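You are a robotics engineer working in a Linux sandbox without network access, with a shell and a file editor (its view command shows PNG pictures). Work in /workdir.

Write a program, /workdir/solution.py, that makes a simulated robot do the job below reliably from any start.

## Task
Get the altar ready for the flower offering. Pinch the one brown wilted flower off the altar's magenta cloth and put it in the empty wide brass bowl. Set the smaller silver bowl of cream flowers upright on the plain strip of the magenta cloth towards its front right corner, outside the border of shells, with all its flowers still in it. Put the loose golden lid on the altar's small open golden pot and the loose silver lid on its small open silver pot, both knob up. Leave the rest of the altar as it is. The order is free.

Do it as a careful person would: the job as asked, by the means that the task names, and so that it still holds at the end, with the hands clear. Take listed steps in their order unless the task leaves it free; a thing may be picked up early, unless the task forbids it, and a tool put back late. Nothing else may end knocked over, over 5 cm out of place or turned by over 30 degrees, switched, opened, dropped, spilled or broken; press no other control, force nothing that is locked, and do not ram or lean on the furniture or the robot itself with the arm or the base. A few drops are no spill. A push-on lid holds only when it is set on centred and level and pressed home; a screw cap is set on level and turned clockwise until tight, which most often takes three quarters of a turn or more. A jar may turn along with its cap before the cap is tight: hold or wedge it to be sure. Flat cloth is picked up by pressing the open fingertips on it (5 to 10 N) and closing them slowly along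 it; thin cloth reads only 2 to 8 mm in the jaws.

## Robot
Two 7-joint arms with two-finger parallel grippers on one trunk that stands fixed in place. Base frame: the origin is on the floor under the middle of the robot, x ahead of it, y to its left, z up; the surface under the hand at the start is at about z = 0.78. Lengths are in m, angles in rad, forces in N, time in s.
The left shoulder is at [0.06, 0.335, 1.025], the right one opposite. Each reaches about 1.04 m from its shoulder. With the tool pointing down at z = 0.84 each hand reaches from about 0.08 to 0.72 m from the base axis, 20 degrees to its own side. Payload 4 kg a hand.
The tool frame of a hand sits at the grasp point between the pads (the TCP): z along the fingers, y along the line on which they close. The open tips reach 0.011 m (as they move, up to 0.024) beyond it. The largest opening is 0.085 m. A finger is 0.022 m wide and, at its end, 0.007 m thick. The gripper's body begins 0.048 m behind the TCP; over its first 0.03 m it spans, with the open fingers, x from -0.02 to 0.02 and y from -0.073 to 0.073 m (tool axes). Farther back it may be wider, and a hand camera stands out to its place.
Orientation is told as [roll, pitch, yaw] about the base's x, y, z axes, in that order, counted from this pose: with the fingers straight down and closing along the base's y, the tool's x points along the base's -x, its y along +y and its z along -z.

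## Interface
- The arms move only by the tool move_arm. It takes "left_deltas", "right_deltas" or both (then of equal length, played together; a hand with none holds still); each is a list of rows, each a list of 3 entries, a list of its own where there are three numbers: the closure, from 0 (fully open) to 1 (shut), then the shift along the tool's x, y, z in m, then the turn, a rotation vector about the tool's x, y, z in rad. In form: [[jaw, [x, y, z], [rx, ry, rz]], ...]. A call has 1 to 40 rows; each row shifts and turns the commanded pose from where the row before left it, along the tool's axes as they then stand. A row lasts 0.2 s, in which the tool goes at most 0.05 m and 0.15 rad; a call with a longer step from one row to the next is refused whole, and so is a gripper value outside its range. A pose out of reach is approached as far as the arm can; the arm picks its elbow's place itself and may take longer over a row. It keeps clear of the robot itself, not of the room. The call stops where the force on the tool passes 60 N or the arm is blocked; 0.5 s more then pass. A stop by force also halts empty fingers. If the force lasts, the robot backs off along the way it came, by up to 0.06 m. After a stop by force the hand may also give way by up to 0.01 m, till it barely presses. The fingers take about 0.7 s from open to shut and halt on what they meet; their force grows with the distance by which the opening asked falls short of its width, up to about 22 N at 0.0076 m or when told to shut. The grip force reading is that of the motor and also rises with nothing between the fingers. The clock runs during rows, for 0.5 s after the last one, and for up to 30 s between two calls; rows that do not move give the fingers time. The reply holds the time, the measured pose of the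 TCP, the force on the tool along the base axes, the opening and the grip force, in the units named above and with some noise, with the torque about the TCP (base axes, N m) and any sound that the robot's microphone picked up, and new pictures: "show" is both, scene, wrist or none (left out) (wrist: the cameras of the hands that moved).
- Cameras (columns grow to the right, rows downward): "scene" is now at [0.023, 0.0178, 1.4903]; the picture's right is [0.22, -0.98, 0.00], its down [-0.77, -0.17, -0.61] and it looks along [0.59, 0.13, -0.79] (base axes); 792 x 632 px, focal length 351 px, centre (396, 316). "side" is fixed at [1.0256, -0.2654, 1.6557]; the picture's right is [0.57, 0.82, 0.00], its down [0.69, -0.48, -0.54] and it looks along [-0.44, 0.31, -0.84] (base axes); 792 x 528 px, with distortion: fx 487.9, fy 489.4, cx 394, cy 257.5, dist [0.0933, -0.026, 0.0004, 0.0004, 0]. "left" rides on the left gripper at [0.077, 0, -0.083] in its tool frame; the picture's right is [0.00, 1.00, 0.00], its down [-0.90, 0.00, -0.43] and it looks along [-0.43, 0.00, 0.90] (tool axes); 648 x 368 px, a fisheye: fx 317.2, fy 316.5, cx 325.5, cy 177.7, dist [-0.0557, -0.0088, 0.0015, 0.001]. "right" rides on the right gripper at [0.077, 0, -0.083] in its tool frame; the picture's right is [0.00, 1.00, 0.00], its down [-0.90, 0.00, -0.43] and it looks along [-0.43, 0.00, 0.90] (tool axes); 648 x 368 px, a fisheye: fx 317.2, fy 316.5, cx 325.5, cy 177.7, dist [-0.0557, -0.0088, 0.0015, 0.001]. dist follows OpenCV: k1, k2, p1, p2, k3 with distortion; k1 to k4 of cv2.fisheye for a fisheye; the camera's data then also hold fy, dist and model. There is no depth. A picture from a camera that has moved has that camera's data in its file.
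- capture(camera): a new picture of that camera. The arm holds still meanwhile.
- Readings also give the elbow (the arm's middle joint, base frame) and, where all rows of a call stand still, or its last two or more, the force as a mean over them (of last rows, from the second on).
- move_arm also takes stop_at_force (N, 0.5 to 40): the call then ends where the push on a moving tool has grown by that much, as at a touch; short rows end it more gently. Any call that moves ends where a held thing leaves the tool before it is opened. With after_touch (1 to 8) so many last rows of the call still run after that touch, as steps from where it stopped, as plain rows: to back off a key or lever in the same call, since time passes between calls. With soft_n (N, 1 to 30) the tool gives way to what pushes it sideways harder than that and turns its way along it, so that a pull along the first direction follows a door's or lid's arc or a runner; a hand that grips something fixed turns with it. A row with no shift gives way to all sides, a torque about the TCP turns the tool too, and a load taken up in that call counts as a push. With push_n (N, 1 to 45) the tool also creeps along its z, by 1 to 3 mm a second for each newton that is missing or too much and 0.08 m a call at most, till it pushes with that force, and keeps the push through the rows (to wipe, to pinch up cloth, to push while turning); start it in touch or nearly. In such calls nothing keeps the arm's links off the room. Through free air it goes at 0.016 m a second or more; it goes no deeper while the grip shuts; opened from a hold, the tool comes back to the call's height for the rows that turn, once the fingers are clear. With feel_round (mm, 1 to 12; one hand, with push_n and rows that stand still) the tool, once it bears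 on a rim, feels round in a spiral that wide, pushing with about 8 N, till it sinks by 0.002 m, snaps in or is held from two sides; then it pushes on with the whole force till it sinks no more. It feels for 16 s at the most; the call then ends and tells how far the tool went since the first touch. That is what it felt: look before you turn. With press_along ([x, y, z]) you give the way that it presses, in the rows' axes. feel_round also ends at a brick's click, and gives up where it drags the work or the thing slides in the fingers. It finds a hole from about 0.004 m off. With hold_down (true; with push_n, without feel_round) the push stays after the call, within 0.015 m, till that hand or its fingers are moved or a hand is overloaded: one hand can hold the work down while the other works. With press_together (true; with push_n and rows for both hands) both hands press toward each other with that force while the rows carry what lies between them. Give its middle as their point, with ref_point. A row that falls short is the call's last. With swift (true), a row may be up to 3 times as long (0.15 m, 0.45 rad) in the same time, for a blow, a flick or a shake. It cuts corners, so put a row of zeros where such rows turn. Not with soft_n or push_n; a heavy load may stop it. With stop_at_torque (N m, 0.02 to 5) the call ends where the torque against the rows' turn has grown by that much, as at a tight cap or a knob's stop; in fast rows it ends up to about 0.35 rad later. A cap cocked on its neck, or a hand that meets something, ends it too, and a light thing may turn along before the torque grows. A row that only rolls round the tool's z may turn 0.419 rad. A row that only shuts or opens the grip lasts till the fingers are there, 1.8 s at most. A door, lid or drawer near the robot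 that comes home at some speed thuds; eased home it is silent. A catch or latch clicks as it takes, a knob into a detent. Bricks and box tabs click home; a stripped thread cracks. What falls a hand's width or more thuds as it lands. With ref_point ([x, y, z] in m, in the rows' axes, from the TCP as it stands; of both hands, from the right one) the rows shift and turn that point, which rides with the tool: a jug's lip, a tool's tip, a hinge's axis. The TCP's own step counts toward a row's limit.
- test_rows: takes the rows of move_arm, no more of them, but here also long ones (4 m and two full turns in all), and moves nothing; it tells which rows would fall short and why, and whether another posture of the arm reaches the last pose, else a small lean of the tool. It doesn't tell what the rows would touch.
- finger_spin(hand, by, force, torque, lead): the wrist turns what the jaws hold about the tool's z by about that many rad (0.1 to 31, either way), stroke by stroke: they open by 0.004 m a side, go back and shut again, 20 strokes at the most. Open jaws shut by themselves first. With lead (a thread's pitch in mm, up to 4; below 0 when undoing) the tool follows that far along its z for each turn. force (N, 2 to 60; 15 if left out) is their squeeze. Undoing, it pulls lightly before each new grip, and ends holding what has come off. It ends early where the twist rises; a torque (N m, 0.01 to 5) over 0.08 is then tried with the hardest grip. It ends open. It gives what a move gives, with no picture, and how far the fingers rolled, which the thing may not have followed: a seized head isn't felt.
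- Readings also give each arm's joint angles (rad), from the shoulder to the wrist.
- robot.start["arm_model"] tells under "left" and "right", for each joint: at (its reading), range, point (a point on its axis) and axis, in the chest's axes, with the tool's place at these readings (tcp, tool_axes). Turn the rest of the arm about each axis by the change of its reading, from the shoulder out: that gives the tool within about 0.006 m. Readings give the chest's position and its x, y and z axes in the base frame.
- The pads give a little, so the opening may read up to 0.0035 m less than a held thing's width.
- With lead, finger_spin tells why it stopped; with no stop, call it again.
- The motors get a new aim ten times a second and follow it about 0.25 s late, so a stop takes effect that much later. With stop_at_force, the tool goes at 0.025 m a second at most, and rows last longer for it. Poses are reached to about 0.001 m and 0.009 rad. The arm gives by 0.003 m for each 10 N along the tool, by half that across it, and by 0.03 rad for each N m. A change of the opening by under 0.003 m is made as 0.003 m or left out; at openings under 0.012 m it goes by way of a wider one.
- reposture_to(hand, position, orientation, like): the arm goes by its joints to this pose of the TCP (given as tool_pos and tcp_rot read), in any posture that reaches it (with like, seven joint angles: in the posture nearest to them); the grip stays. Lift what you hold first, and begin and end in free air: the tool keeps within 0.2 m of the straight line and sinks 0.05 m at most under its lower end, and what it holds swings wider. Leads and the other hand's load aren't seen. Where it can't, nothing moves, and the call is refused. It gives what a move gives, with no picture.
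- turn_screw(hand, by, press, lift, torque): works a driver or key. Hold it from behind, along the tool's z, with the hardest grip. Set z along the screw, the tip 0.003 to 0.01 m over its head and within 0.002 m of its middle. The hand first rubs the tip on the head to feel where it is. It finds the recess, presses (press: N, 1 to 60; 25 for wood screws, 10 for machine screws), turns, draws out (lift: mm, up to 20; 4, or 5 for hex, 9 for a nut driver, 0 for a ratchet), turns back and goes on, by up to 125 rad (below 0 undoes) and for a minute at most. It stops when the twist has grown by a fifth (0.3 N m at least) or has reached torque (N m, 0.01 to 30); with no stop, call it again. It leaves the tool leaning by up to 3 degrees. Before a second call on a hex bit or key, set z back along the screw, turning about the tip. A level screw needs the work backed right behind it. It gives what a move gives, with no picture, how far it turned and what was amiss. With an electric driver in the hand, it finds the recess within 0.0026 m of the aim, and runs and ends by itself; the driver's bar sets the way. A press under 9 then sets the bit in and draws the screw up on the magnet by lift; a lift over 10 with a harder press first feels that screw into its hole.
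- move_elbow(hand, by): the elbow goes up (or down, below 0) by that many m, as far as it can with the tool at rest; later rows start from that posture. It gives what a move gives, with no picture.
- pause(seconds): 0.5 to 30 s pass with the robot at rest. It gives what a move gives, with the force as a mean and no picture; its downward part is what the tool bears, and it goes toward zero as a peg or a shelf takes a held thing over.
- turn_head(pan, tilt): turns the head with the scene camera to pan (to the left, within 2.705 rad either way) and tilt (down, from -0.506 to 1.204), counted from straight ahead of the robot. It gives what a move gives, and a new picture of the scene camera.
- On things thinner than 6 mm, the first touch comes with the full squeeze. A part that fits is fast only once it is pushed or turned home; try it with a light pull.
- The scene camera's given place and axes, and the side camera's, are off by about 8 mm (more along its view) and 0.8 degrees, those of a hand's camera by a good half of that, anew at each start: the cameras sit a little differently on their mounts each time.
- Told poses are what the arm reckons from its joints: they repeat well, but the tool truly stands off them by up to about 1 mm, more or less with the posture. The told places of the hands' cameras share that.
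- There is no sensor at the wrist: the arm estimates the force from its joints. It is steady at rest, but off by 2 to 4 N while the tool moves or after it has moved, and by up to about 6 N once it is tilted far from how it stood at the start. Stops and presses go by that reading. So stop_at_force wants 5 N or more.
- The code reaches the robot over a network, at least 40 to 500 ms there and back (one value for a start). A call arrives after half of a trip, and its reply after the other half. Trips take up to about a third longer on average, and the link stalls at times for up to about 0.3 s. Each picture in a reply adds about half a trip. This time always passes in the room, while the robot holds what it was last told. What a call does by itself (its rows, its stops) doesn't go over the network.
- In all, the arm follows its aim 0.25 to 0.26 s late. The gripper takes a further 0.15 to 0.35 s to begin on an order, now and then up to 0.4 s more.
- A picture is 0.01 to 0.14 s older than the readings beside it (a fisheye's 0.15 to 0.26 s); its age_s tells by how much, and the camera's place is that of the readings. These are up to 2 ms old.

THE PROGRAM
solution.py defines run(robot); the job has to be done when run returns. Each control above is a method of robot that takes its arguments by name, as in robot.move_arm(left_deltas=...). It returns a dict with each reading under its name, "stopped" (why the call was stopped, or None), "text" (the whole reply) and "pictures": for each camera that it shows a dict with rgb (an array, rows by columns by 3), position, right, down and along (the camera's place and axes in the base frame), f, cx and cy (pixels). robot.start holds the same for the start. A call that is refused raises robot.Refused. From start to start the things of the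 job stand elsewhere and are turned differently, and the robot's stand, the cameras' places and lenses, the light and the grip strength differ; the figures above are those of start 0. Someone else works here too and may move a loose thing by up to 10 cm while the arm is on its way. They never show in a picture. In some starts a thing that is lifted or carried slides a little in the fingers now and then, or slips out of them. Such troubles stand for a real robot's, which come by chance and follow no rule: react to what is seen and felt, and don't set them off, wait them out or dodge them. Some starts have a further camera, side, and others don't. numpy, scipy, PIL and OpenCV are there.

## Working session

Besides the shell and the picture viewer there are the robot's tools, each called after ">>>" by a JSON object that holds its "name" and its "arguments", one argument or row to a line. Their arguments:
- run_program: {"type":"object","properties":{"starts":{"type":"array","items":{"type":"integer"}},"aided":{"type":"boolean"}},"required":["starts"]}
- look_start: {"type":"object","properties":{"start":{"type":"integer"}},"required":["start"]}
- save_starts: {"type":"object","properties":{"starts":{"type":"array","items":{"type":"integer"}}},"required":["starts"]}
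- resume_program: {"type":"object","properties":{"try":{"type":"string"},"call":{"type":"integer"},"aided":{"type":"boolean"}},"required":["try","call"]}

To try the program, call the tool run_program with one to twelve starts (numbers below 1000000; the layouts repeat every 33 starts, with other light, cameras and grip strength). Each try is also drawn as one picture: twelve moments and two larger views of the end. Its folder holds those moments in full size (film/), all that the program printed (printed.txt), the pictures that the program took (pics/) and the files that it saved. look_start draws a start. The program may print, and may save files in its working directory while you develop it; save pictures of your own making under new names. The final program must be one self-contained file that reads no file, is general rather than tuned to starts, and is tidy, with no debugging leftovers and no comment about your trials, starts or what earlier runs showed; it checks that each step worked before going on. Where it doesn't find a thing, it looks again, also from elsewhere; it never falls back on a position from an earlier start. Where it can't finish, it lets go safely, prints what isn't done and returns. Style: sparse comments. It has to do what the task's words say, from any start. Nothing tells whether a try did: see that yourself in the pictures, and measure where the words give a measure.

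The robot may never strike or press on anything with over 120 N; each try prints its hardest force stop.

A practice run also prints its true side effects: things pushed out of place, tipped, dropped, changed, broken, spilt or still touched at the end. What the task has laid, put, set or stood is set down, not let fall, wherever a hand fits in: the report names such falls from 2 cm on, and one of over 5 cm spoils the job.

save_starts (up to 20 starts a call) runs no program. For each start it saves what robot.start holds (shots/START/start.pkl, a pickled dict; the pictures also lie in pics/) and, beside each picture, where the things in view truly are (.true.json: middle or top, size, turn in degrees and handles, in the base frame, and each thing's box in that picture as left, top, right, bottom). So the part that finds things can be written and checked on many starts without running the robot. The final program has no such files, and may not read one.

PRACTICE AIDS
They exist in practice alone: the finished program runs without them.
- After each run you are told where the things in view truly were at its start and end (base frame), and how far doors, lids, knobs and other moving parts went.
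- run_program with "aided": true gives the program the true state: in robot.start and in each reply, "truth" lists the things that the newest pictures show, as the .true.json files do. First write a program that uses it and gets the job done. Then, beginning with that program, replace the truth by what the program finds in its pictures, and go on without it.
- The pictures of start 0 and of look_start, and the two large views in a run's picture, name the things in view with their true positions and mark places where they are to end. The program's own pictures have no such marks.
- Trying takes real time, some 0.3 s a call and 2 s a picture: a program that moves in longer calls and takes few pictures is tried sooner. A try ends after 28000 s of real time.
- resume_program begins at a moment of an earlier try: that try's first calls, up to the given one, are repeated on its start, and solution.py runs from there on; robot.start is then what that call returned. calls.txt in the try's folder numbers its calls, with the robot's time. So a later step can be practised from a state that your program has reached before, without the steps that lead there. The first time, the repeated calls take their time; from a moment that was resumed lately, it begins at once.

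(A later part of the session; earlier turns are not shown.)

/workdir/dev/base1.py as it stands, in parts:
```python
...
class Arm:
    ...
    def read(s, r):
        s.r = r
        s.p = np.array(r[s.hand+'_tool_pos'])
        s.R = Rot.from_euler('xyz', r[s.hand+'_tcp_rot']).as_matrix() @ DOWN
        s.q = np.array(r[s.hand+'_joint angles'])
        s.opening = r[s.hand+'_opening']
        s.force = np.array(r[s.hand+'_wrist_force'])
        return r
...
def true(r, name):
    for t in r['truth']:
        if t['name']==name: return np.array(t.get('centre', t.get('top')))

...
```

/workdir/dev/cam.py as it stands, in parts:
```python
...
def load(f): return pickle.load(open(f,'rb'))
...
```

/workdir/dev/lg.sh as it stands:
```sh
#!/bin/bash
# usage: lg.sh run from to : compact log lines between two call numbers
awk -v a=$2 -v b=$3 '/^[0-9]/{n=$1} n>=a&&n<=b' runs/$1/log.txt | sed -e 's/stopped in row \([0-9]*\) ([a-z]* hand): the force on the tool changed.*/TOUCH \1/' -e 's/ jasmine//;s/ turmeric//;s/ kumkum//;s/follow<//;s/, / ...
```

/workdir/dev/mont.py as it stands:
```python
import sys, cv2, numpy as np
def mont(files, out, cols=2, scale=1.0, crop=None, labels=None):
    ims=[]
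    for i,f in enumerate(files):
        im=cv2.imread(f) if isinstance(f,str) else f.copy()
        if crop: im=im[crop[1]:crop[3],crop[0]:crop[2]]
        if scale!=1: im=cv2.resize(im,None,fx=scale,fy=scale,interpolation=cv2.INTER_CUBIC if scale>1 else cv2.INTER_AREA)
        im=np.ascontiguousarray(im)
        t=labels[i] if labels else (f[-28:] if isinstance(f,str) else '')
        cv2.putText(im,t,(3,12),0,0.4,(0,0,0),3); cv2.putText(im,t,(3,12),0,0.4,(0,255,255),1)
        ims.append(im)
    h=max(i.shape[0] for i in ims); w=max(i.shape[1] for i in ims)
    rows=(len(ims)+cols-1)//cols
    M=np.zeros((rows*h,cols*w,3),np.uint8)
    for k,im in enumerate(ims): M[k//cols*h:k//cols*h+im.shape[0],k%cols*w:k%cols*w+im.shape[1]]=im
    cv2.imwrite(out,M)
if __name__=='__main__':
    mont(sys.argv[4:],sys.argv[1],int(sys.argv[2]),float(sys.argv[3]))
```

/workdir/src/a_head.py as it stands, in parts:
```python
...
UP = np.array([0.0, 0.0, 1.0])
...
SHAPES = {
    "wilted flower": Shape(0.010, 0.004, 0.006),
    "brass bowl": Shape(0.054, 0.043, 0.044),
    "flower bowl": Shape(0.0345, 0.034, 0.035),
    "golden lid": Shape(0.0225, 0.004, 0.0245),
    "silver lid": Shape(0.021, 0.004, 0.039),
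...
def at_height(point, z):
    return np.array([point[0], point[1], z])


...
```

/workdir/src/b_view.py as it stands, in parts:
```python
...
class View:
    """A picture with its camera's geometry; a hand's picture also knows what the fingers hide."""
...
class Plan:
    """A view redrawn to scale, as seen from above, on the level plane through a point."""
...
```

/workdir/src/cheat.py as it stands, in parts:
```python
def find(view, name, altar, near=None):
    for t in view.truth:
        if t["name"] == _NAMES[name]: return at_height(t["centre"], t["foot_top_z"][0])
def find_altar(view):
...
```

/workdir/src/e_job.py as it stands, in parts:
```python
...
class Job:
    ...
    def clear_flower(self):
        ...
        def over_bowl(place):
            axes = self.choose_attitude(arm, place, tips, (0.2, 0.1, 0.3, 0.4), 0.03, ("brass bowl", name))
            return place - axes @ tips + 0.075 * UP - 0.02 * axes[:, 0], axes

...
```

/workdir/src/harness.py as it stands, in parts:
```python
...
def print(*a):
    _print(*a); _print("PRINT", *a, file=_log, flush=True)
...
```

>>> {"name": "resume_program", "arguments": {
  "try": "010_start3",
  "call": 32,
  "aided": true
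}}

```text
start 3: the program ran to its end; ended at 161 s after 68 calls; force stops 0; side effects: wilted flower broken; picture: runs/012_start3/film.png
truly, at the start (base frame, m): wilted jasmine flower middle [0.704, -0.302, 0.857], turned 154.0 degrees; brass offering bowl middle [0.496, -0.191, 0.802], turned -31.0 degrees; small flower bowl middle [0.62, -0.101, 0.797], turned -90.0 degrees; magenta cloth top [0.765, -0.313, 0.855], turned -92.0 degrees; golden turmeric pot lid middle [0.511, 0.111, 0.792], turned 107.0 degrees; golden turmeric pot middle [0.76, 0.116, 0.868], turned -47.0 degrees; silver kumkum pot lid middle [0.37, 0.162, 0.799], turned 82.0 degrees; silver kumkum pot middle [0.859, 0.117, 0.867], turned 55.0 degrees; white tube rack middle [0.517, -0.475, 0.9], turned -88.0 degrees; shallow white basket middle [0.517, -0.475, 0.953], turned -88.0 degrees; cream jasmine flower middle [0.602, -0.101, 0.808], turned -24.0 degrees; teaspoon middle [0.495, -0.015, 0.787], turned -82.0 degrees; cream jasmine flower middle [0.614, -0.119, 0.808], turned 13.0 degrees; cream jasmine flower middle [0.604, -0.109, 0.802], turned -178.0 degrees; cowrie shell middle [0.708, 0.04, 0.86], turned 92.0 degrees; cowrie shell middle [0.696, -0.223, 0.86], turned 92.0 degrees
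truly, at the end (base frame, m): wilted jasmine flower middle [0.702, -0.302, 0.858], turned 153.0 degrees; brass offering bowl middle [0.496, -0.191, 0.802], turned -31.0 degrees; small flower bowl middle [0.62, -0.101, 0.797], turned -90.0 degrees; magenta cloth top [0.765, -0.313, 0.855], turned -92.0 degrees; golden turmeric pot lid middle [0.511, 0.111, 0.792], turned 107.0 degrees; golden turmeric pot middle [0.76, 0.116, 0.868], turned -47.0 degrees; silver kumkum pot lid middle [0.37, 0.162, 0.799], turned 82.0 degrees; silver kumkum pot middle [0.859, 0.117, 0.867], turned 55.0 degrees; cowrie shell middle [0.705, -0.243, 0.86], turned -1.0 degrees; cowrie shell middle [0.731, -0.243, 0.859], turned 177.0 degrees; cowrie shell middle [0.754, -0.247, 0.86], turned 176.0 degrees; cowrie shell middle [0.696, -0.223, 0.86], turned 92.0 degrees; cowrie shell middle [0.783, -0.247, 0.861], turned 177.0 degrees; cowrie shell middle [0.698, -0.198, 0.859], turned 87.0 degrees; tiny red bangle middle [0.746, -0.199, 0.856], turned -59.0 degrees; tiny red bangle middle [0.771, -0.208, 0.856], turned -93.0 degrees
start w 0.0316 g 0.0 fl 0.857 0 |
0.021 w 0.0203 g 0.1 fl 0.857 0 |  up w 0.0203 g 0.2 fl 0.857 0 |
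0.0205 w 0.0209 g 0.1 fl 0.857 0 |  up w 0.0209 g 0.3 fl 0.857 0 |
0.02 w 0.02 g 0.4 fl 0.857 0 |  up w 0.02 g 0.0 fl 0.868 0 |
0.0197 w 0.02 g 0.2 fl 0.859 8 |  up w 0.02 g 0.5 fl 0.869 8 |
0.0194 w 0.0197 g 2.0 fl 0.857 0 |  up w 0.0197 g 1.3 fl 0.868 0 |
0.0191 w 0.0197 g 1.3 fl 0.857 1 |  up w 0.0197 g 1.0 fl 0.868 1 |
0.0188 w 0.0197 g 1.8 fl 0.857 1 |  up w 0.0197 g 2.0 fl 0.868 1 |
0.0185 w 0.0197 g 3.0 fl 0.858 2 |  up w 0.0197 g 3.1 fl 0.867 2 |
0.0182 w 0.0191 g 3.8 fl 0.857 1 |  up w 0.0191 g 3.3 fl 0.867 1 |
0.0179 w 0.0191 g 3.3 fl 0.857 1 |  up w 0.0191 g 4.1 fl 0.867 1 |
0.0176 w 0.018 g 0.1 fl 0.858 1 |  up w 0.018 g 0.1 fl 0.858 1 |
```

```bash
cd /workdir && dev/lg.sh 010_start7 44 75 q | grep -v "VIEW\|view_from" | cut -c1-260 | head -40
```

```text
44 81.6 travel<close_in r 6 [0.6122 -0.0027 0.8613] w 0.0852 g 0.0 F [-0.7 0.7 1.3] q [0.3 0.9 -0.5 1.2 0.5 1.0 -0.7] 
47 84.3 move<set_bowl r 3 [0.6198 -0.0016 0.8614] w 0.0852 g 0.0 F [0.0 0.9 -0.2] q [0.3 0.9 -0.5 1.1 0.5 1.1 -0.7] 
48 87.6 feel<set_bowl<attempt r 13 [0.6192 -0.0019 0.8108] w 0.0852 g 0.0 F [-0.1 -0.1 2.0] q [0.3 1.0 -0.5 1.2 0.5 1.0 -0.7] 
49 89.5 grip<set_bowl<attempt r 3 [0.6193 -0.0017 0.8119] w 0.0684 g 44.8 F [-1.3 0.7 1.5] q [0.3 1.0 -0.5 1.2 0.5 1.0 -0.7] 
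      T small flower bowl [0.62 -0.002 0.797] 0 [0.78 0.815]
50 91.3 travel<set_bowl r 20 [0.6194 -0.0023 0.8895] w 0.0168 g 0.1 F [0.3 0.4 -0.4] q [0.3 0.9 -0.5 1.1 0.5 1.1 -0.6] stopped in row 6 (right hand): the held thing left the tool; the commanded pose is now the measured one
      T small flower bowl [0.618 -0.01 0.797] 0 [0.78 0.815]
PRINT the right hand did not get where it should
53 94.4 move<shift r 5 [0.6151 -0.0026 0.9493] w 0.0 g 35.6 F [1.8 0.4 0.2] q [0.3 0.8 -0.5 1.0 0.5 1.3 -0.6] 
63 108.5 travel<close_in r 10 [0.6108 -0.0111 0.861] w 0.0852 g 0.1 F [-0.6 0.0 1.0] q [0.3 0.9 -0.5 1.2 0.5 1.0 -0.7] 
66 111.2 move<set_bowl r 3 [0.6183 -0.0094 0.8611] w 0.0852 g 0.0 F [0.3 0.6 2.1] q [0.3 0.9 -0.5 1.2 0.5 1.0 -0.7] 
67 114.5 feel<set_bowl<attempt r 13 [0.6183 -0.0094 0.8108] w 0.0852 g 0.0 F [1.0 1.2 1.5] q [0.3 1.0 -0.4 1.2 0.5 0.9 -0.7] 
68 116.4 grip<set_bowl<attempt r 3 [0.6183 -0.0092 0.8114] w 0.0677 g 44.7 F [1.0 1.2 1.6] q [0.3 1.0 -0.4 1.2 0.5 0.9 -0.7] 
      T small flower bowl [0.618 -0.009 0.797] 0 [0.78 0.815]
69 121.1 travel<set_bowl r 20 [0.765 -0.2131 0.9062] w 0.0667 g 42.7 F [-0.5 2.6 -0.8] q [-0.0 1.1 -0.6 0.6 0.5 1.4 0.2] 
      T small flower bowl [0.763 -0.212 0.894] 5 [0.873 0.915]
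      T small flower bowl [0.763 -0.212 0.895] 5 [0.874 0.916]
72 123.8 move<set_down r 3 [0.7666 -0.2144 0.9063] w 0.0667 g 42.1 F [0.5 1.9 1.1] q [-0.0 1.1 -0.6 0.6 0.5 1.4 0.2] 
      T small flower bowl [0.765 -0.213 0.894] 5 [0.873 0.915]
73 125.1 feel<set_down<set_bowl r 3 [0.7665 -0.2142 0.8951] w 0.0665 g 40.6 F [0.4 1.5 1.4] q [-0.0 1.1 -0.6 0.7 0.5 1.3 0.2] 
      T small flower bowl [0.764 -0.213 0.89] 8 [0.867 0.912]
74 129.2 feel<set_down<set_bowl r 17 [0.7668 -0.2135 0.8794] w 0.0665 g 40.8 F [1.4 1.6 2.6] q [-0.0 1.1 -0.6 0.7 0.5 1.3 0.2] 
      T small flower bowl [0.764 -0.213 0.874] 8 [0.852 0.897]
   REST -0.008198740464114285
75 131.1 grip<set_bowl<attempt r 3 [0.7669 -0.2135 0.8795] w 0.0852 g 0.0 F [1.6 1.6 2.9] q [-0.0 1.1 -0.6 0.7 0.5 1.3 0.2] 
      T small flower bowl [0.764 -0.213 0.872] 0 [0.855 0.889]
```

```bash
cd /workdir && for s in 3 4 7 11; do echo == $s; dev/lg.sh 010_start$s 0 300 | grep -v VIEW | grep -B5 -A5 "lid slipped" | cut -c1-200; done
```

```text
== 3
133 237.3 grip<cover<attempt l 3 [0.3658 0.1691 0.8303] w 0.0075 g 40.0 F [-0.3 -0.1 2.1] 
      T silver pot lid [0.369 0.162 0.8] 0 [0.78 0.819]
136 241.5 travel<close_in l 27 [0.4941 0.1574 0.8664] w 0.0 g 29.0 F [-2.0 0.3 3.1] stopped in row 10 (left hand): the held thing left the tool; the commanded pose is now the measured one
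      T golden pot lid [0.552 0.053 0.792] 0 [0.78 0.804]
      T silver pot lid [0.439 0.159 0.799] 0 [0.78 0.819]
PRINT the silver lid slipped out of the fingers
      T golden pot lid [0.566 0.033 0.792] 0 [0.78 0.804]
139 244.9 move<shift l 5 [0.4866 0.1672 0.9245] w 0.0 g 29.3 F [-0.7 -1.0 2.5] 
140 247.6 travel<view_from l 9 [0.3334 0.1027 1.0177] w 0.0847 g 0.0 F [-3.1 -0.2 2.0] 
143 251.0 travel<view_from l 5 [0.4332 0.0986 1.0016] w 0.0847 g 0.0 F [-0.7 -0.6 1.8] 
146 255.1 travel<view_from l 8 [0.6205 0.0931 1.1383] w 0.0847 g 0.0 F [-1.7 -1.6 1.8] 
== 4
108 184.8 move<cover l 3 [0.5772 0.0778 0.862] w 0.0235 g 0.0 F [0.2 0.3 0.1] 
109 187.7 feel<cover<attempt l 11 [0.5763 0.0785 0.8195] w 0.0235 g 0.0 F [0.2 1.3 -1.4] 
110 189.6 grip<cover<attempt l 3 [0.5763 0.0785 0.8197] w 0.0075 g 43.8 F [-0.4 0.8 -0.4] 
113 193.6 travel<close_in l 11 [0.6522 0.1246 0.9334] w 0.0 g 35.3 F [-0.1 -0.1 -0.3] heard: thud | stopped in row 11 (left hand): the held thing left the tool; the commanded pose is now the measured 
      T golden pot lid [0.648 0.114 0.792] 1 [0.78 0.805]
PRINT the golden lid slipped out of the fingers
116 196.8 move<shift l 5 [0.6436 0.1283 0.9924] w 0.0 g 35.6 F [-0.6 -0.4 -0.5] 
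117 199.5 travel<view_from l 10 [0.3333 0.1023 1.0169] w 0.0847 g 0.1 F [0.4 -0.5 0.2] 
120 202.7 travel<view_from l 5 [0.4338 0.0987 1.0016] w 0.0847 g 0.2 F [-1.9 -0.5 -0.2] 
123 206.4 travel<view_from l 8 [0.6202 0.0923 1.1371] w 0.0847 g 0.0 F [-1.0 0.6 -0.8] 
126 210.5 travel<close_in l 9 [0.6281 0.115 0.8625] w 0.05 g 0.1 F [0.4 0.0 -0.3] 
== 7
110 187.8 feel<cover<attempt l 11 [0.3133 0.3997 0.8301] w 0.0245 g 0.2 F [-1.0 0.3 0.4] 
111 189.5 grip<cover<attempt l 3 [0.3133 0.3997 0.8303] w 0.0079 g 44.2 F [-1.1 0.2 0.1] 
      T silver pot lid [0.316 0.393 0.8] 0 [0.78 0.819]
114 192.8 travel<close_in l 28 [0.3704 0.3758 0.8596] w 0.0 g 32.4 F [-0.6 0.6 0.1] stopped in row 6 (left hand): the held thing left the tool; the commanded pose is now the measured one
      T silver pot lid [0.331 0.391 0.799] 0 [0.78 0.819]
PRINT the silver lid slipped out of the fingers
117 195.9 move<shift l 5 [0.3643 0.386 0.9176] w 0.0 g 32.6 F [-1.5 1.1 -0.8] 
118 198.6 travel<view_from l 10 [0.3335 0.201 1.0159] w 0.0852 g 0.0 F [-0.9 1.4 -1.3] 
121 201.8 travel<view_from l 5 [0.4334 0.1988 1.0022] w 0.0852 g 0.0 F [-0.4 0.5 -1.2] 
124 205.5 travel<view_from l 8 [0.6213 0.1921 1.1379] w 0.0852 g 0.1 F [-0.3 -0.7 -1.5] 
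127 210.7 travel<close_in l 14 [0.3182 0.4117 0.8722] w 0.0504 g 0.0 F [0.3 0.1 0.8] 
== 11
109 178.3 feel<cover<attempt l 11 [0.4732 0.2888 0.818] w 0.024 g 0.0 F [-0.4 0.8 1.4] 
110 180.1 grip<cover<attempt l 3 [0.4731 0.2886 0.819] w 0.008 g 23.6 F [-0.4 0.9 0.5] 
      T golden pot lid [0.481 0.288 0.792] 0 [0.78 0.804]
113 183.3 travel<close_in l 17 [0.5451 0.2642 0.8738] w 0.0 g 18.6 F [-1.0 1.5 1.1] stopped in row 8 (left hand): the held thing left the tool; the commanded pose is now the measured one
      T golden pot lid [0.542 0.274 0.793] 3 [0.779 0.807]
PRINT the golden lid slipped out of the fingers
      T golden pot lid [0.542 0.273 0.792] 0 [0.78 0.804]
116 186.0 move<shift l 5 [0.5364 0.2654 0.9322] w 0.0 g 18.6 F [0.2 1.6 -0.6] 
117 188.2 travel<view_from l 8 [0.3333 0.2017 1.0165] w 0.0852 g 0.0 F [0.5 0.5 -0.4] 
120 190.9 travel<view_from l 5 [0.4331 0.1983 1.0019] w 0.0852 g 0.0 F [-1.9 0.8 0.3] 
123 194.2 travel<view_from l 8 [0.6201 0.1912 1.1372] w 0.0852 g 0.0 F [-1.3 1.5 0.0] 
```

```bash
cd /workdir && python3 - <<'E'
import sys,glob,pickle,numpy as np,cv2
sys.path.insert(0,'dev')
from mont import mont
ims=[];labs=[]
for f in sorted(glob.glob(f'runs/010_start7/v*.pkl')):
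    d=pickle.load(open(f,'rb'))
    if not 44<d['call']<80: continue
    print(f[-8:],d['call'],[(t['centre'],t['tilt']) for t in d['truth'] if 'cream' in t['name']])
    if d['call'] in (46,52,65,71,78,59):
        ims.append(d['picture']['rgb'][:,:,::-1]);labs.append(str(d['call']))
print([t for t in d['truth'] if 'cream' in t['name']][:2])
mont(ims,'pics/m.png',2,1,labels=labs)
E
```

```text
v011.pkl 46 [([0.602, -0.001, 0.808], 0), ([0.614, -0.019, 0.808], 0), ([0.615, 0.016, 0.808], 0), ([0.635, -0.012, 0.808], 0), ([0.636, 0.009, 0.808], 0), ([0.605, -0.009, 0.802], 0), ([0.613, 0.014, 0.802], 0), ([0.628, -0.017, 0.802], 0)]
v012.pkl 52 [([0.613, -0.007, 0.808], 0), ([0.633, -0.005, 0.808], 0), ([0.623, 0.006, 0.802], 0), ([0.621, -0.017, 0.802], 0), ([0.605, 0.011, 0.804], 90), ([0.604, -0.006, 0.802], 0), ([0.637, -0.007, 0.802], 0)]
v013.pkl 56 [([0.605, 0.011, 0.804], 90), ([0.604, -0.006, 0.802], 0), ([0.613, -0.007, 0.808], 0), ([0.605, -0.005, 0.797], 0), ([0.621, -0.017, 0.802], 0), ([0.623, 0.006, 0.802], 0), ([0.618, -0.017, 0.797], 0)]
v014.pkl 59 [([0.605, 0.011, 0.804], 90), ([0.604, -0.006, 0.802], 0), ([0.613, -0.007, 0.808], 0), ([0.605, -0.005, 0.797], 0), ([0.621, -0.017, 0.802], 0), ([0.623, 0.006, 0.802], 0), ([0.618, -0.017, 0.797], 0)]
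v015.pkl 62 []
v016.pkl 65 [([0.613, -0.007, 0.808], 0), ([0.633, -0.005, 0.808], 0), ([0.604, -0.006, 0.802], 0), ([0.621, -0.017, 0.802], 0), ([0.605, 0.011, 0.804], 90), ([0.623, 0.006, 0.802], 0), ([0.637, -0.007, 0.802], 0), ([0.605, -0.005, 0.797], 0)]
v017.pkl 71 [([0.758, -0.213, 0.906], 5), ([0.768, -0.218, 0.899], 5), ([0.765, -0.218, 0.894], 5), ([0.775, -0.204, 0.905], 5), ([0.749, -0.214, 0.9], 5), ([0.762, -0.196, 0.901], 5), ([0.779, -0.203, 0.9], 5), ([0.749, -0.212, 0.895], 5)]
v018.pkl 78 [([0.758, -0.214, 0.883], 0), ([0.775, -0.204, 0.883], 0), ([0.768, -0.219, 0.877], 0), ([0.749, -0.215, 0.877], 0), ([0.762, -0.197, 0.877], 0), ([0.744, -0.199, 0.878], 90), ([0.779, -0.204, 0.877], 0), ([0.766, -0.22, 0.871], 0)]
[]
```

View /workdir/pics/m.png

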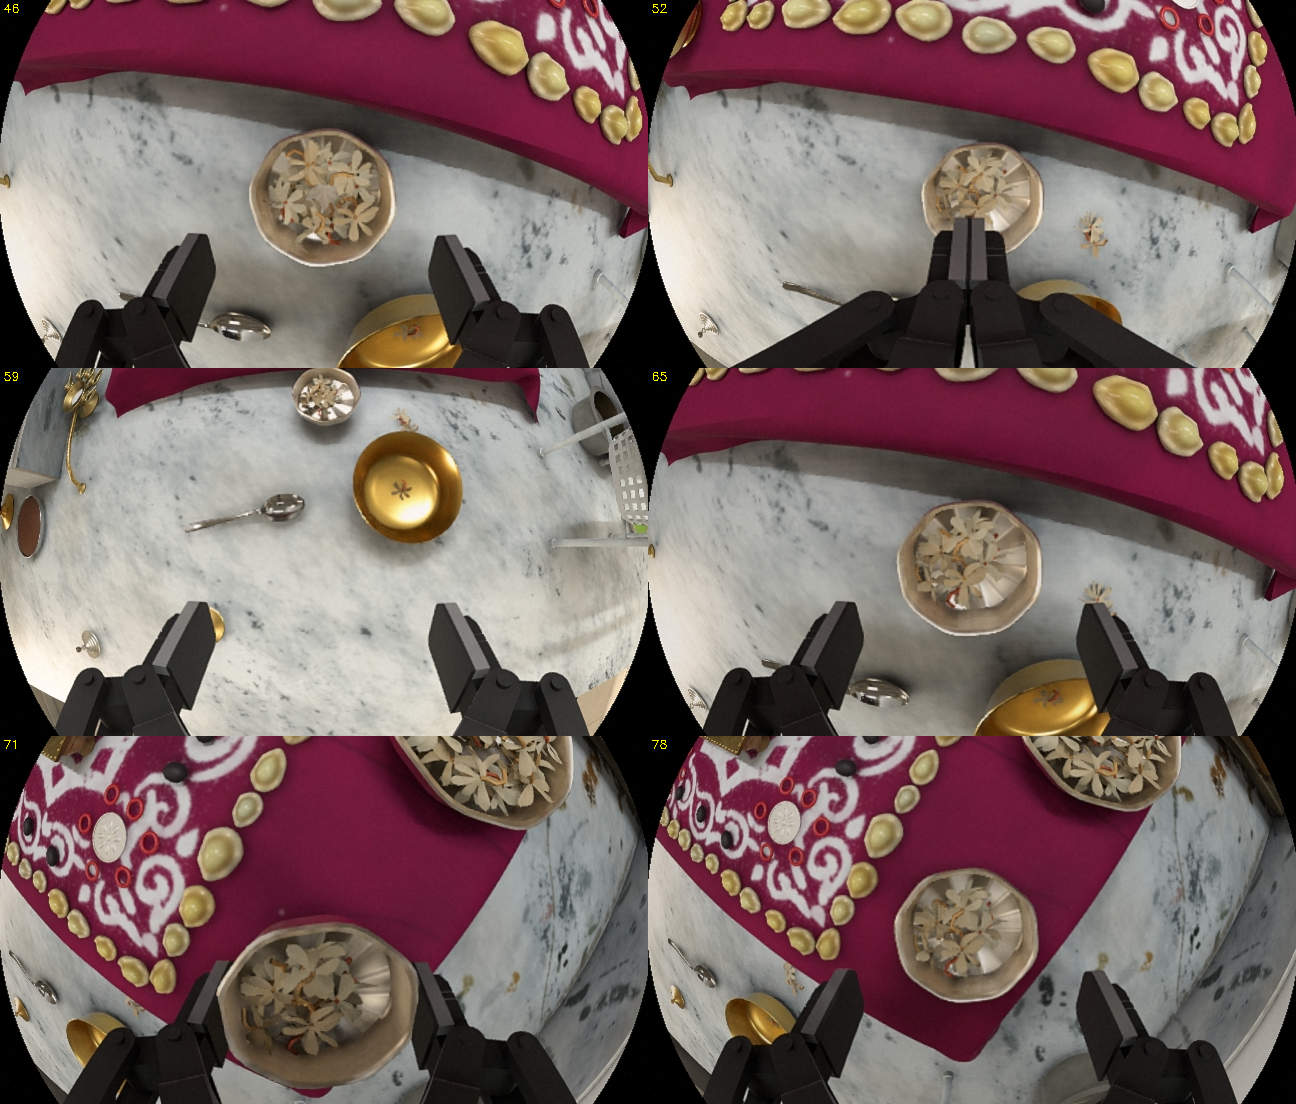

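```bash
cd /workdir && dev/lg.sh 010_start15 125 200 q | grep -v "VIEW\|view_from" | cut -c1-290 | head -32; echo; dev/lg.sh 010_start25 0 300 | grep -v VIEW | grep -B8 -A2 "missed" | cut -c1-200
```

```text
128 221.2 travel<close_in l 13 [0.3914 0.3822 0.8581] w 0.0504 g 0.1 F [0.2 0.2 1.9] q [-1.7 1.1 -1.2 2.4 0.4 0.3 1.2] 
131 224.1 move<cover l 3 [0.4139 0.3571 0.8579] w 0.0245 g 0.0 F [0.5 0.6 1.5] q [-1.6 1.0 -1.2 2.4 0.4 0.2 1.1] 
132 226.4 feel<cover<attempt l 8 [0.4141 0.3568 0.8284] w 0.0245 g 0.0 F [1.0 -0.3 2.1] q [-1.5 1.1 -1.1 2.4 0.5 0.1 1.1] 
133 228.5 grip<cover<attempt l 3 [0.414 0.3565 0.8284] w 0.0077 g 43.7 F [0.9 -0.2 2.1] q [-1.5 1.1 -1.1 2.4 0.5 0.1 1.1] 
      T silver pot lid [0.422 0.348 0.8] 0 [0.78 0.819]
136 235.7 travel<close_in l 40 [0.436 0.2278 0.858] w 0.0077 g 44.1 F [1.2 0.9 2.7] q [-1.1 1.3 -1.5 2.5 -0.9 -0.7 2.2] left hand out of reach approached as far as the arm can: row 10 (row 10: joint 4 at its end (1 is at the shoulder); short by 0.02 m and 0.0 rad)
      T silver pot lid [0.445 0.219 0.83] 0 [0.81 0.85]
PRINT the left hand did not get where it should
      T silver pot lid [0.445 0.219 0.83] 0 [0.811 0.85]
139 239.0 move<shift l 5 [0.4209 0.2456 0.9081] w 0.0077 g 44.0 F [0.8 -0.9 -0.6] q [-1.3 1.1 -1.5 2.5 -1.2 -0.4 2.3] 
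      T silver pot lid [0.43 0.236 0.88] 0 [0.861 0.9]
      T silver pot lid [0.348 0.252 0.792] 114 [0.757 0.827]
149 256.1 travel<close_in l 14 [0.3746 0.276 0.8797] w 0.05 g 0.0 F [0.8 0.3 0.0] q [-1.1 2.0 -2.4 2.4 -1.8 -1.6 3.1] left hand out of reach approached as far as the arm can: row 12 (row 12: joint 2 7 at its end (1 is at the shoulder); short by 0.007 m and 0.017 rad) | the left upper a
PRINT the left hand did not get where it should
152 259.4 move<shift l 5 [0.3666 0.2974 0.9294] w 0.05 g 0.0 F [0.9 -0.5 -0.8] q [-1.1 1.9 -2.5 2.3 -2.0 -1.6 3.0] the left upper arm leant on something up to 19 N | stops so far: 1
162 275.2 travel<close_in l 14 [0.3769 0.278 0.879] w 0.05 g 0.1 F [-0.3 -1.5 0.3] q [-1.1 2.0 -2.4 2.4 -1.8 -1.6 3.1] left hand out of reach approached as far as the arm can: row 12 (row 12: joint 2 7 at its end (1 is at the shoulder); short by 0.007 m and 0.017 rad) | the left upper a
PRINT the left hand did not get where it should
165 278.4 move<shift l 5 [0.3679 0.2987 0.9293] w 0.05 g 0.0 F [0.1 0.3 0.3] q [-1.1 1.9 -2.5 2.3 -2.0 -1.6 3.0] stops so far: 2
175 293.6 travel<close_in l 13 [0.3846 -0.0398 0.8633] w 0.05 g 0.1 F [0.6 1.3 0.3] q [0.1 1.0 -1.4 1.9 -1.8 -1.1 2.0] stops so far: 2
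178 296.4 move<cover l 3 [0.394 -0.0497 0.8637] w 0.0241 g 0.0 F [0.5 0.7 -0.3] q [0.1 1.0 -1.4 1.9 -1.8 -1.1 2.1] stops so far: 2
179 299.4 feel<cover<attempt l 11 [0.3932 -0.0491 0.8209] w 0.0241 g 0.1 F [-0.2 0.9 0.5] q [0.1 1.1 -1.3 1.9 -1.7 -1.1 2.0] stops so far: 2
180 301.1 grip<cover<attempt l 3 [0.3932 -0.0491 0.8208] w 0.0073 g 43.5 F [-0.3 0.9 0.6] q [0.1 1.1 -1.3 1.9 -1.7 -1.1 2.0] stops so far: 2
      T golden pot lid [0.397 -0.055 0.792] 0 [0.78 0.804]
183 307.9 travel<close_in l 23 [0.6748 0.1794 0.9357] w 0.0073 g 44.4 F [-0.5 -0.9 1.7] q [-0.3 1.1 -1.4 1.3 -1.9 -1.3 2.4] stops so far: 2
      T golden pot lid [0.681 0.178 0.904] 1 [0.891 0.916]
      T golden pot lid [0.681 0.177 0.904] 1 [0.891 0.916]
186 311.2 travel<cover l 5 [0.7234 0.167 0.9364] w 0.0073 g 43.8 F [0.7 -0.7 0.9] q [-0.2 1.1 -1.3 1.1 -1.9 -1.3 2.5] stops so far: 2
      T golden pot lid [0.73 0.165 0.904] 1 [0.892 0.917]
189 314.0 move<cover l 3 [0.7233 0.1671 0.9366] w 0.0073 g 43.9 F [0.6 -0.6 0.9] q [-0.2 1.1 -1.3 1.1 -1.9 -1.3 2.5] stops so far: 2
190 315.3 feel<cover<attempt l 3 [0.7235 0.1678 0.9282] w 0.0073 g 44.2 F [1.2 -0.5 1.0] q [-0.2 1.1 -1.3 1.1 -1.9 -1.3 2.5] stops so far: 2
      T golden pot lid [0.73 0.166 0.896] 1 [0.883 0.908]
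191 317.3 feel<cover<attempt l 6 [0.7235 0.1672 0.9232] w 0.0073 g 43.9 F [0.9 0.2 1.8] q [-0.2 1.1 -1.3 1.1 -1.9 -1.3 2.5] stops so far: 2

75 159.8 travel<view_from l 10 [0.3327 0.2014 1.0161] w 0.0852 g 0.1 F [-1.7 0.0 -2.0] 
78 163.8 travel<view_from l 5 [0.4327 0.1977 1.0013] w 0.0852 g 0.0 F [-1.1 1.1 -0.8] 
81 168.2 travel<view_from l 8 [0.6196 0.1902 1.1362] w 0.0852 g 0.0 F [0.6 -1.8 -1.4] 
84 174.1 travel<close_in l 14 [0.3196 0.2207 0.872] w 0.0504 g 0.0 F [2.7 -1.4 -1.3] 
87 177.5 move<cover l 3 [0.3179 0.2035 0.8719] w 0.0244 g 0.1 F [-0.2 1.2 -1.6] 
88 180.6 feel<cover<attempt l 11 [0.3168 0.2035 0.8301] w 0.0244 g 0.1 F [0.6 0.0 0.1] 
      T silver pot lid [0.39 0.22 0.799] 0 [0.78 0.819]
89 182.6 grip<cover<attempt l 3 [0.317 0.2035 0.8303] w 0.0 g 32.6 F [0.6 -0.2 0.2] 
PRINT the grip missed the silver lid's knob
92 186.4 move<shift l 5 [0.3191 0.2151 0.8881] w 0.0 g 33.2 F [1.4 -0.1 -1.8] 
93 191.0 travel<view_from l 15 [0.3333 0.2012 1.016] w 0.0852 g 0.1 F [-1.3 1.8 -2.9] 
```

```bash
cd /workdir && for s in 5 9 11 25 2 4; do echo == $s; dev/lg.sh 010_start$s 0 300 | grep -v "VIEW\|golden" | awk '/cover.* w 0.05[56]/{if(!d){d=1; for(i=NR-9;i<NR;i++)print a[i]; c=4}} {a[NR]=$0} c>0{print; c--}' | sed 's/<cover<attempt//' | cut -c1-120; dev/lg.sh 010_start$s 0 300 | grep "T silver pot \[" ; done
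```

```text
== 5
95 161.4 travel<cover l 5 [0.8665 0.1574 0.9425] w 0.008 g 35.8 F [-0.1 -1.9 -1.0] 
      T silver pot lid [0.873 0.154 0.912] 0 [0.892 0.932]
      T silver pot lid [0.873 0.155 0.912] 0 [0.892 0.931]
98 163.8 move<cover l 3 [0.8665 0.1575 0.9423] w 0.008 g 36.0 F [-0.1 -1.9 -1.1] 
99 165.0 feel l 3 [0.8666 0.1574 0.9332] w 0.008 g 35.9 F [-0.3 -1.8 -0.2] 
      T silver pot lid [0.873 0.154 0.903] 0 [0.883 0.922]
100 166.8 feel l 6 [0.8667 0.1572 0.9291] w 0.008 g 35.8 F [0.4 -2.1 1.3] 
      T silver pot lid [0.874 0.154 0.899] 0 [0.879 0.918]
      T silver pot [0.873 0.153 0.867] 0 [0.854 0.88]
101 168.8 grip l 3 [0.8666 0.1572 0.9286] w 0.0556 g 0.1 F [0.0 -1.9 0.8] 
      T silver pot lid [0.874 0.154 0.898] 5 [0.876 0.92]
      T silver pot [0.873 0.153 0.867] 0 [0.855 0.88]
104 171.5 move<shift l 4 [0.8582 0.1589 0.9668] w 0.0559 g 0.1 F [0.9 -0.4 -0.6] 
      T silver pot [0.873 0.153 0.867] 0 [0.855 0.88]
      T silver pot [0.873 0.153 0.867] 0 [0.854 0.88]
      T silver pot [0.873 0.153 0.867] 0 [0.855 0.88]
== 9
95 173.0 travel<cover l 5 [0.8367 0.2228 0.9415] w 0.0076 g 43.7 F [-2.7 1.2 2.9] 
      T silver pot lid [0.842 0.222 0.911] 0 [0.891 0.931]
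      T silver pot lid [0.842 0.222 0.912] 1 [0.892 0.931]
98 175.9 move<cover l 3 [0.8371 0.2229 0.9425] w 0.0076 g 43.7 F [-1.5 1.3 1.9] 
      T silver pot lid [0.843 0.222 0.912] 1 [0.892 0.931]
99 176.9 feel l 2 [0.8371 0.223 0.9341] w 0.0076 g 43.6 F [-0.9 -0.4 1.1] 
      T silver pot lid [0.843 0.222 0.903] 1 [0.884 0.923]
100 178.8 feel l 6 [0.8377 0.2234 0.9292] w 0.0076 g 43.8 F [0.4 -0.5 2.8] 
      T silver pot lid [0.844 0.223 0.899] 1 [0.879 0.918]
101 180.9 grip l 3 [0.8377 0.2234 0.9292] w 0.0559 g 0.1 F [0.4 -0.6 2.9] 
      T silver pot lid [0.842 0.222 0.898] 5 [0.876 0.919]
      T silver pot [0.842 0.222 0.867] 1 [0.854 0.88]
104 183.9 move<shift l 4 [0.8298 0.2242 0.9678] w 0.0559 g 0.1 F [-1.5 0.1 1.0] 
      T silver pot [0.842 0.222 0.867] 0 [0.854 0.88]
      T silver pot [0.842 0.222 0.867] 1 [0.854 0.88]
== 11
      T silver pot lid [0.778 0.228 0.913] 1 [0.893 0.932]
95 160.6 travel<cover l 5 [0.818 0.2226 0.9402] w 0.0076 g 23.8 F [-0.4 1.3 1.1] 
      T silver pot lid [0.826 0.222 0.909] 1 [0.89 0.929]
98 163.2 move<cover l 3 [0.8179 0.2215 0.9402] w 0.0076 g 23.8 F [0.3 1.7 0.9] 
      T silver pot lid [0.826 0.221 0.909] 1 [0.89 0.929]
99 164.3 feel l 3 [0.8178 0.2217 0.9312] w 0.0076 g 23.5 F [0.3 0.9 2.6] 
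      T silver pot lid [0.826 0.221 0.9] 1 [0.881 0.92]
100 165.9 feel l 5 [0.8181 0.2215 0.9293] w 0.0076 g 23.7 F [-0.4 1.7 5.9] 
      T silver pot lid [0.826 0.221 0.899] 0 [0.879 0.918]
101 167.6 grip l 3 [0.8175 0.2217 0.9273] w 0.056 g 0.0 F [0.7 0.7 0.6] 
      T silver pot lid [0.825 0.222 0.898] 5 [0.876 0.919]
      T silver pot [0.825 0.222 0.867] 0 [0.854 0.88]
104 170.2 move<shift l 4 [0.81 0.2233 0.9659] w 0.056 g 0.0 F [-0.1 0.7 -1.3] 
      T silver pot [0.828 0.223 0.867] 1 [0.854 0.88]
      T silver pot [0.825 0.222 0.867] 0 [0.854 0.88]
== 25
      T silver pot lid [0.803 0.212 0.91] 0 [0.89 0.929]
      T silver pot lid [0.803 0.212 0.91] 0 [0.891 0.93]
116 228.6 move<cover l 3 [0.797 0.2132 0.9398] w 0.0079 g 44.5 F [-0.9 0.7 -1.1] 
117 230.1 feel l 3 [0.7973 0.2128 0.93] w 0.0079 g 44.5 F [0.5 -0.4 -0.5] 
      T silver pot lid [0.804 0.211 0.9] 0 [0.881 0.92]
118 232.2 feel l 6 [0.7975 0.2126 0.9283] w 0.0079 g 44.7 F [-0.3 -1.2 3.1] 
      T small flower bowl [0.765 -0.212 0.872] 0 [0.855 0.889]
      T silver pot lid [0.804 0.211 0.899] 0 [0.879 0.918]
      T silver pot [0.805 0.213 0.867] 1 [0.854 0.88]
119 235.0 grip l 3 [0.7972 0.2125 0.9283] w 0.0564 g 0.0 F [-0.4 -0.2 -0.6] 
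      T silver pot lid [0.805 0.212 0.898] 6 [0.876 0.92]
      T silver pot [0.805 0.213 0.867] 0 [0.855 0.88]
122 238.7 move<shift l 4 [0.7896 0.2143 0.9634] w 0.0564 g 0.1 F [0.3 -0.3 -2.7] 
      T silver pot [0.805 0.213 0.867] 0 [0.855 0.88]
      T silver pot [0.805 0.213 0.867] 1 [0.854 0.88]
      T silver pot [0.805 0.213 0.867] 0 [0.855 0.88]
== 2
138 217.1 travel<cover l 5 [0.8385 0.0964 0.9415] w 0.0076 g 43.9 F [-0.6 -0.8 -1.8] 
      T silver pot lid [0.846 0.095 0.912] 0 [0.892 0.931]
      T silver pot lid [0.847 0.095 0.911] 0 [0.892 0.931]
141 219.5 move<cover l 3 [0.8386 0.0966 0.9411] w 0.0076 g 44.1 F [-0.6 -1.1 -2.1] 
142 220.7 feel l 3 [0.8383 0.0967 0.9317] w 0.0076 g 44.0 F [0.6 -1.0 -1.8] 
      T silver pot lid [0.846 0.095 0.901] 0 [0.882 0.921]
143 222.5 feel l 6 [0.8387 0.0968 0.9268] w 0.0076 g 43.6 F [0.1 -1.0 -1.6] 
      T small flower bowl [0.765 -0.314 0.872] 0 [0.855 0.889]
      T silver pot lid [0.847 0.095 0.897] 0 [0.877 0.916]
144 224.5 grip l 3 [0.8388 0.0968 0.9268] w 0.0564 g 0.1 F [0.1 -1.0 -1.3] 
      T silver pot lid [0.847 0.095 0.896] 0 [0.877 0.916]
      T silver pot [0.848 0.096 0.867] 0 [0.854 0.88]
147 227.1 move<shift l 4 [0.8316 0.0993 0.9658] w 0.0564 g 0.0 F [0.3 -0.7 -3.1] 
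      T silver pot [0.848 0.096 0.867] 0 [0.855 0.88]
      T silver pot [0.848 0.096 0.867] 0 [0.854 0.88]
      T silver pot [0.848 0.096 0.867] 0 [0.855 0.88]
== 4
      T silver pot lid [0.774 0.135 0.914] 0 [0.895 0.934]
95 168.8 travel<cover l 5 [0.8149 0.1226 0.9418] w 0.0082 g 43.9 F [0.2 0.0 -0.2] 
      T silver pot lid [0.822 0.12 0.911] 0 [0.891 0.93]
      T silver pot lid [0.822 0.121 0.911] 0 [0.891 0.93]
98 171.5 move<cover l 3 [0.8148 0.123 0.9421] w 0.0082 g 43.8 F [0.0 0.2 -0.2] 
99 172.6 feel l 2 [0.8151 0.1241 0.9342] w 0.0082 g 44.0 F [0.2 -0.2 0.7] 
      T silver pot lid [0.821 0.122 0.903] 0 [0.883 0.922]
100 174.5 feel l 6 [0.8151 0.1227 0.9294] w 0.0082 g 43.9 F [-0.3 0.0 0.5] 
      T silver pot lid [0.822 0.121 0.898] 0 [0.878 0.918]
101 176.5 grip l 3 [0.8151 0.1227 0.9291] w 0.0568 g 0.0 F [-0.4 -0.2 0.8] 
      T silver pot lid [0.822 0.121 0.896] 0 [0.876 0.916]
104 179.5 move<shift l 4 [0.8072 0.1249 0.9675] w 0.0568 g 0.2 F [0.2 0.1 -0.5] 
105 182.1 travel<close_in l 9 [0.5648 0.0837 0.8629] w 0.0496 g 0.0 F [0.1 0.2 -0.6] 
      T silver pot [0.822 0.12 0.867] 0 [0.854 0.88]
      T silver pot [0.822 0.119 0.867] 0 [0.854 0.88]
```

```bash
cd /workdir && cat > dev/ds.py <<'E'
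import sys,glob,pickle,os,numpy as np,cv2
sys.path.insert(0,'/workdir/dev')
from mont import mont
for _f in ('a_head','b_view','c_find','d_arm'):
    if os.path.exists(f'/workdir/src/{_f}.py'): exec(compile(open(f'/workdir/src/{_f}.py').read(),_f,'exec'))
NAMES = {"wilted flower": "wilted jasmine flower", "brass bowl": "brass offering bowl", "flower bowl": "small flower bowl",
          "golden lid": "golden turmeric pot lid", "silver lid": "silver kumkum pot lid",
          "golden pot": "golden turmeric pot", "silver pot": "silver kumkum pot"}
def views(pattern,test=lambda d:True):
    for run in sorted(sum([glob.glob('/workdir/runs/'+p) for p in pattern.split()],[])):
        final={}
        files=sorted(glob.glob(run+'/v*.pkl'))
        for f in files:
            d=pickle.load(open(f,'rb'))
            if not test(d): continue
            v=View(d['picture'],d['mount'],d['tool']); v.d=d; v.tag=run.split('/')[-1].replace('_start','s')+f[-8:-4]
            v.true={k:t for k,n in NAMES.items() for t in (d['truth'] or []) if t['name']==n}
            yield v
def foot(t): return at_height(t['centre'],t['foot_top_z'][0])
def bgr(rgb): return np.ascontiguousarray(np.clip(rgb,0,255).astype(np.uint8)[:,:,::-1])
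E
python3 - <<'E'
exec(open('/workdir/dev/ds.py').read())
V=list(views('010_start13 010_start9',lambda d:d['where'][:2]==['view_from','survey']))
print(len(V))
mont([bgr(v.rgb) for v in V[:12]],'/workdir/pics/m.png',3,0.9,labels=[v.tag for v in V])
E
```

```text
12
```

View /workdir/pics/m.png

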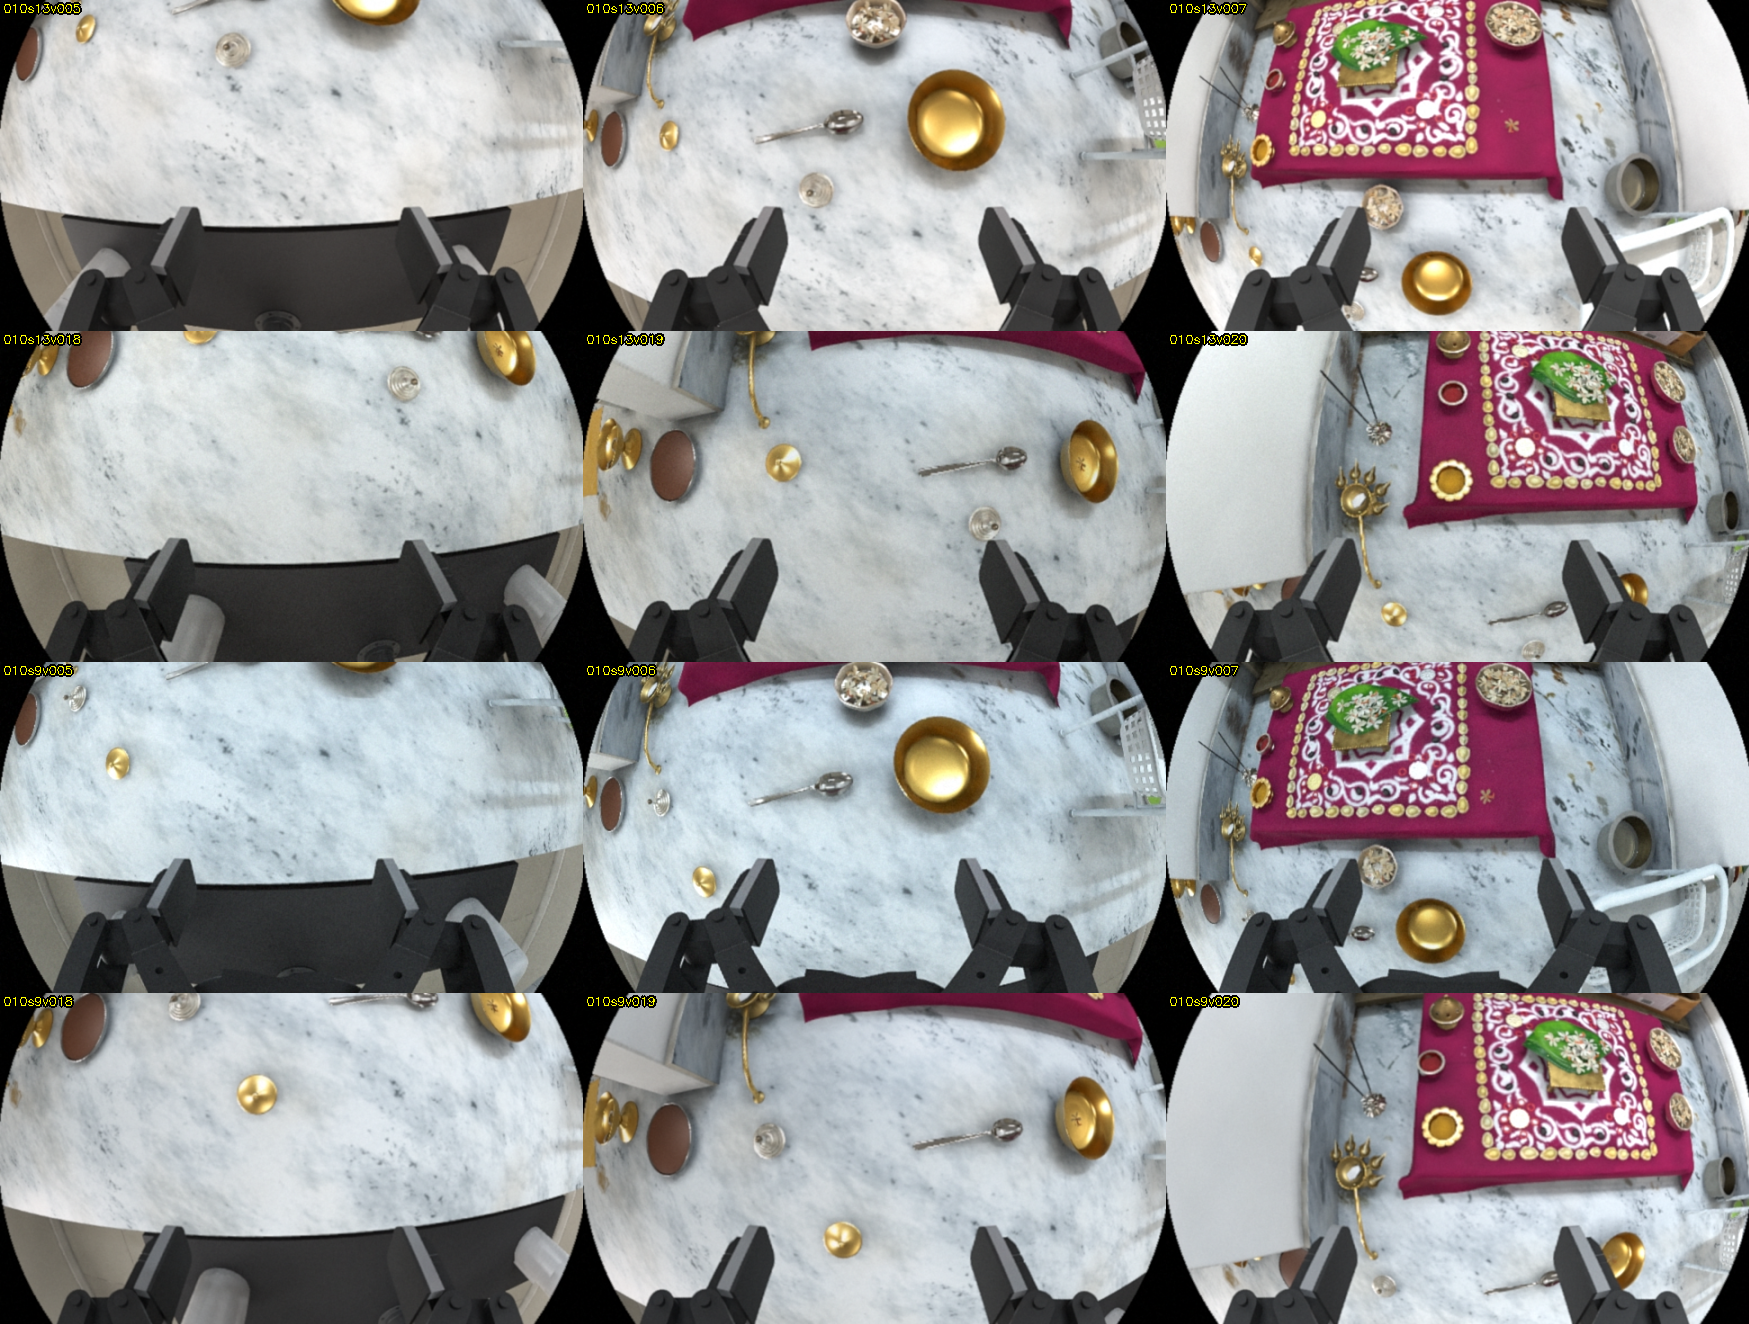

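```bash
cd /workdir && python3 - <<'E'
exec(open('/workdir/dev/ds.py').read())
rows={k:[] for k in ('sl_far','sl_near','gl_near','sp_far','sp_near','gp_near','fb_near','bb_near')}
seen=set()
for v in views('010_* 008_start16'):
    w=v.d['where']; s=v.tag[:-4]
    def add(key,name,reach):
        if (key,s) in seen or name not in v.true: return
        p=foot(v.true[name])
        if key.endswith('near') and np.linalg.norm(v.tool[0]-p)>0.125: return
        pl=Plan(v,p+SHAPES[name].rim*UP,reach,reach/75)
        if key.endswith('far') and pl.seen.mean()<.9: return
        seen.add((key,s)); im=bgr(pl.rgb); im[~pl.seen]//=2; rows[key].append((im,s[3:]))
    if w[:2]==['view_from','survey'] and v.d['hand']=='left':
        add('sl_far','silver lid',.04); add('sp_far','silver pot',.04)
    if w[0]=='close_in':
        if 'cover' in w and v.tool[2]>.03: add('sl_near','silver lid',.035); add('gl_near','golden lid',.035)
        if 'cover' in w and v.tool[2]<.03: add('sp_near','silver pot',.035) if ('sp_near',s) not in seen else add('gp_near','golden pot',.035)
        if 'set_bowl' in w: add('fb_near','flower bowl',.05)
        if 'clear_flower' in w: add('bb_near','brass bowl',.075)
ims=[];labs=[]
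for k,r in rows.items():
    r=(r+[(np.zeros((151,151,3),np.uint8),'')]*11)[:11]
    ims+=[a for a,b in r]; labs+=[b for a,b in r]
mont(ims,'/workdir/pics/m.png',11,1,labels=labs)
E
```

```text
(no output)
```

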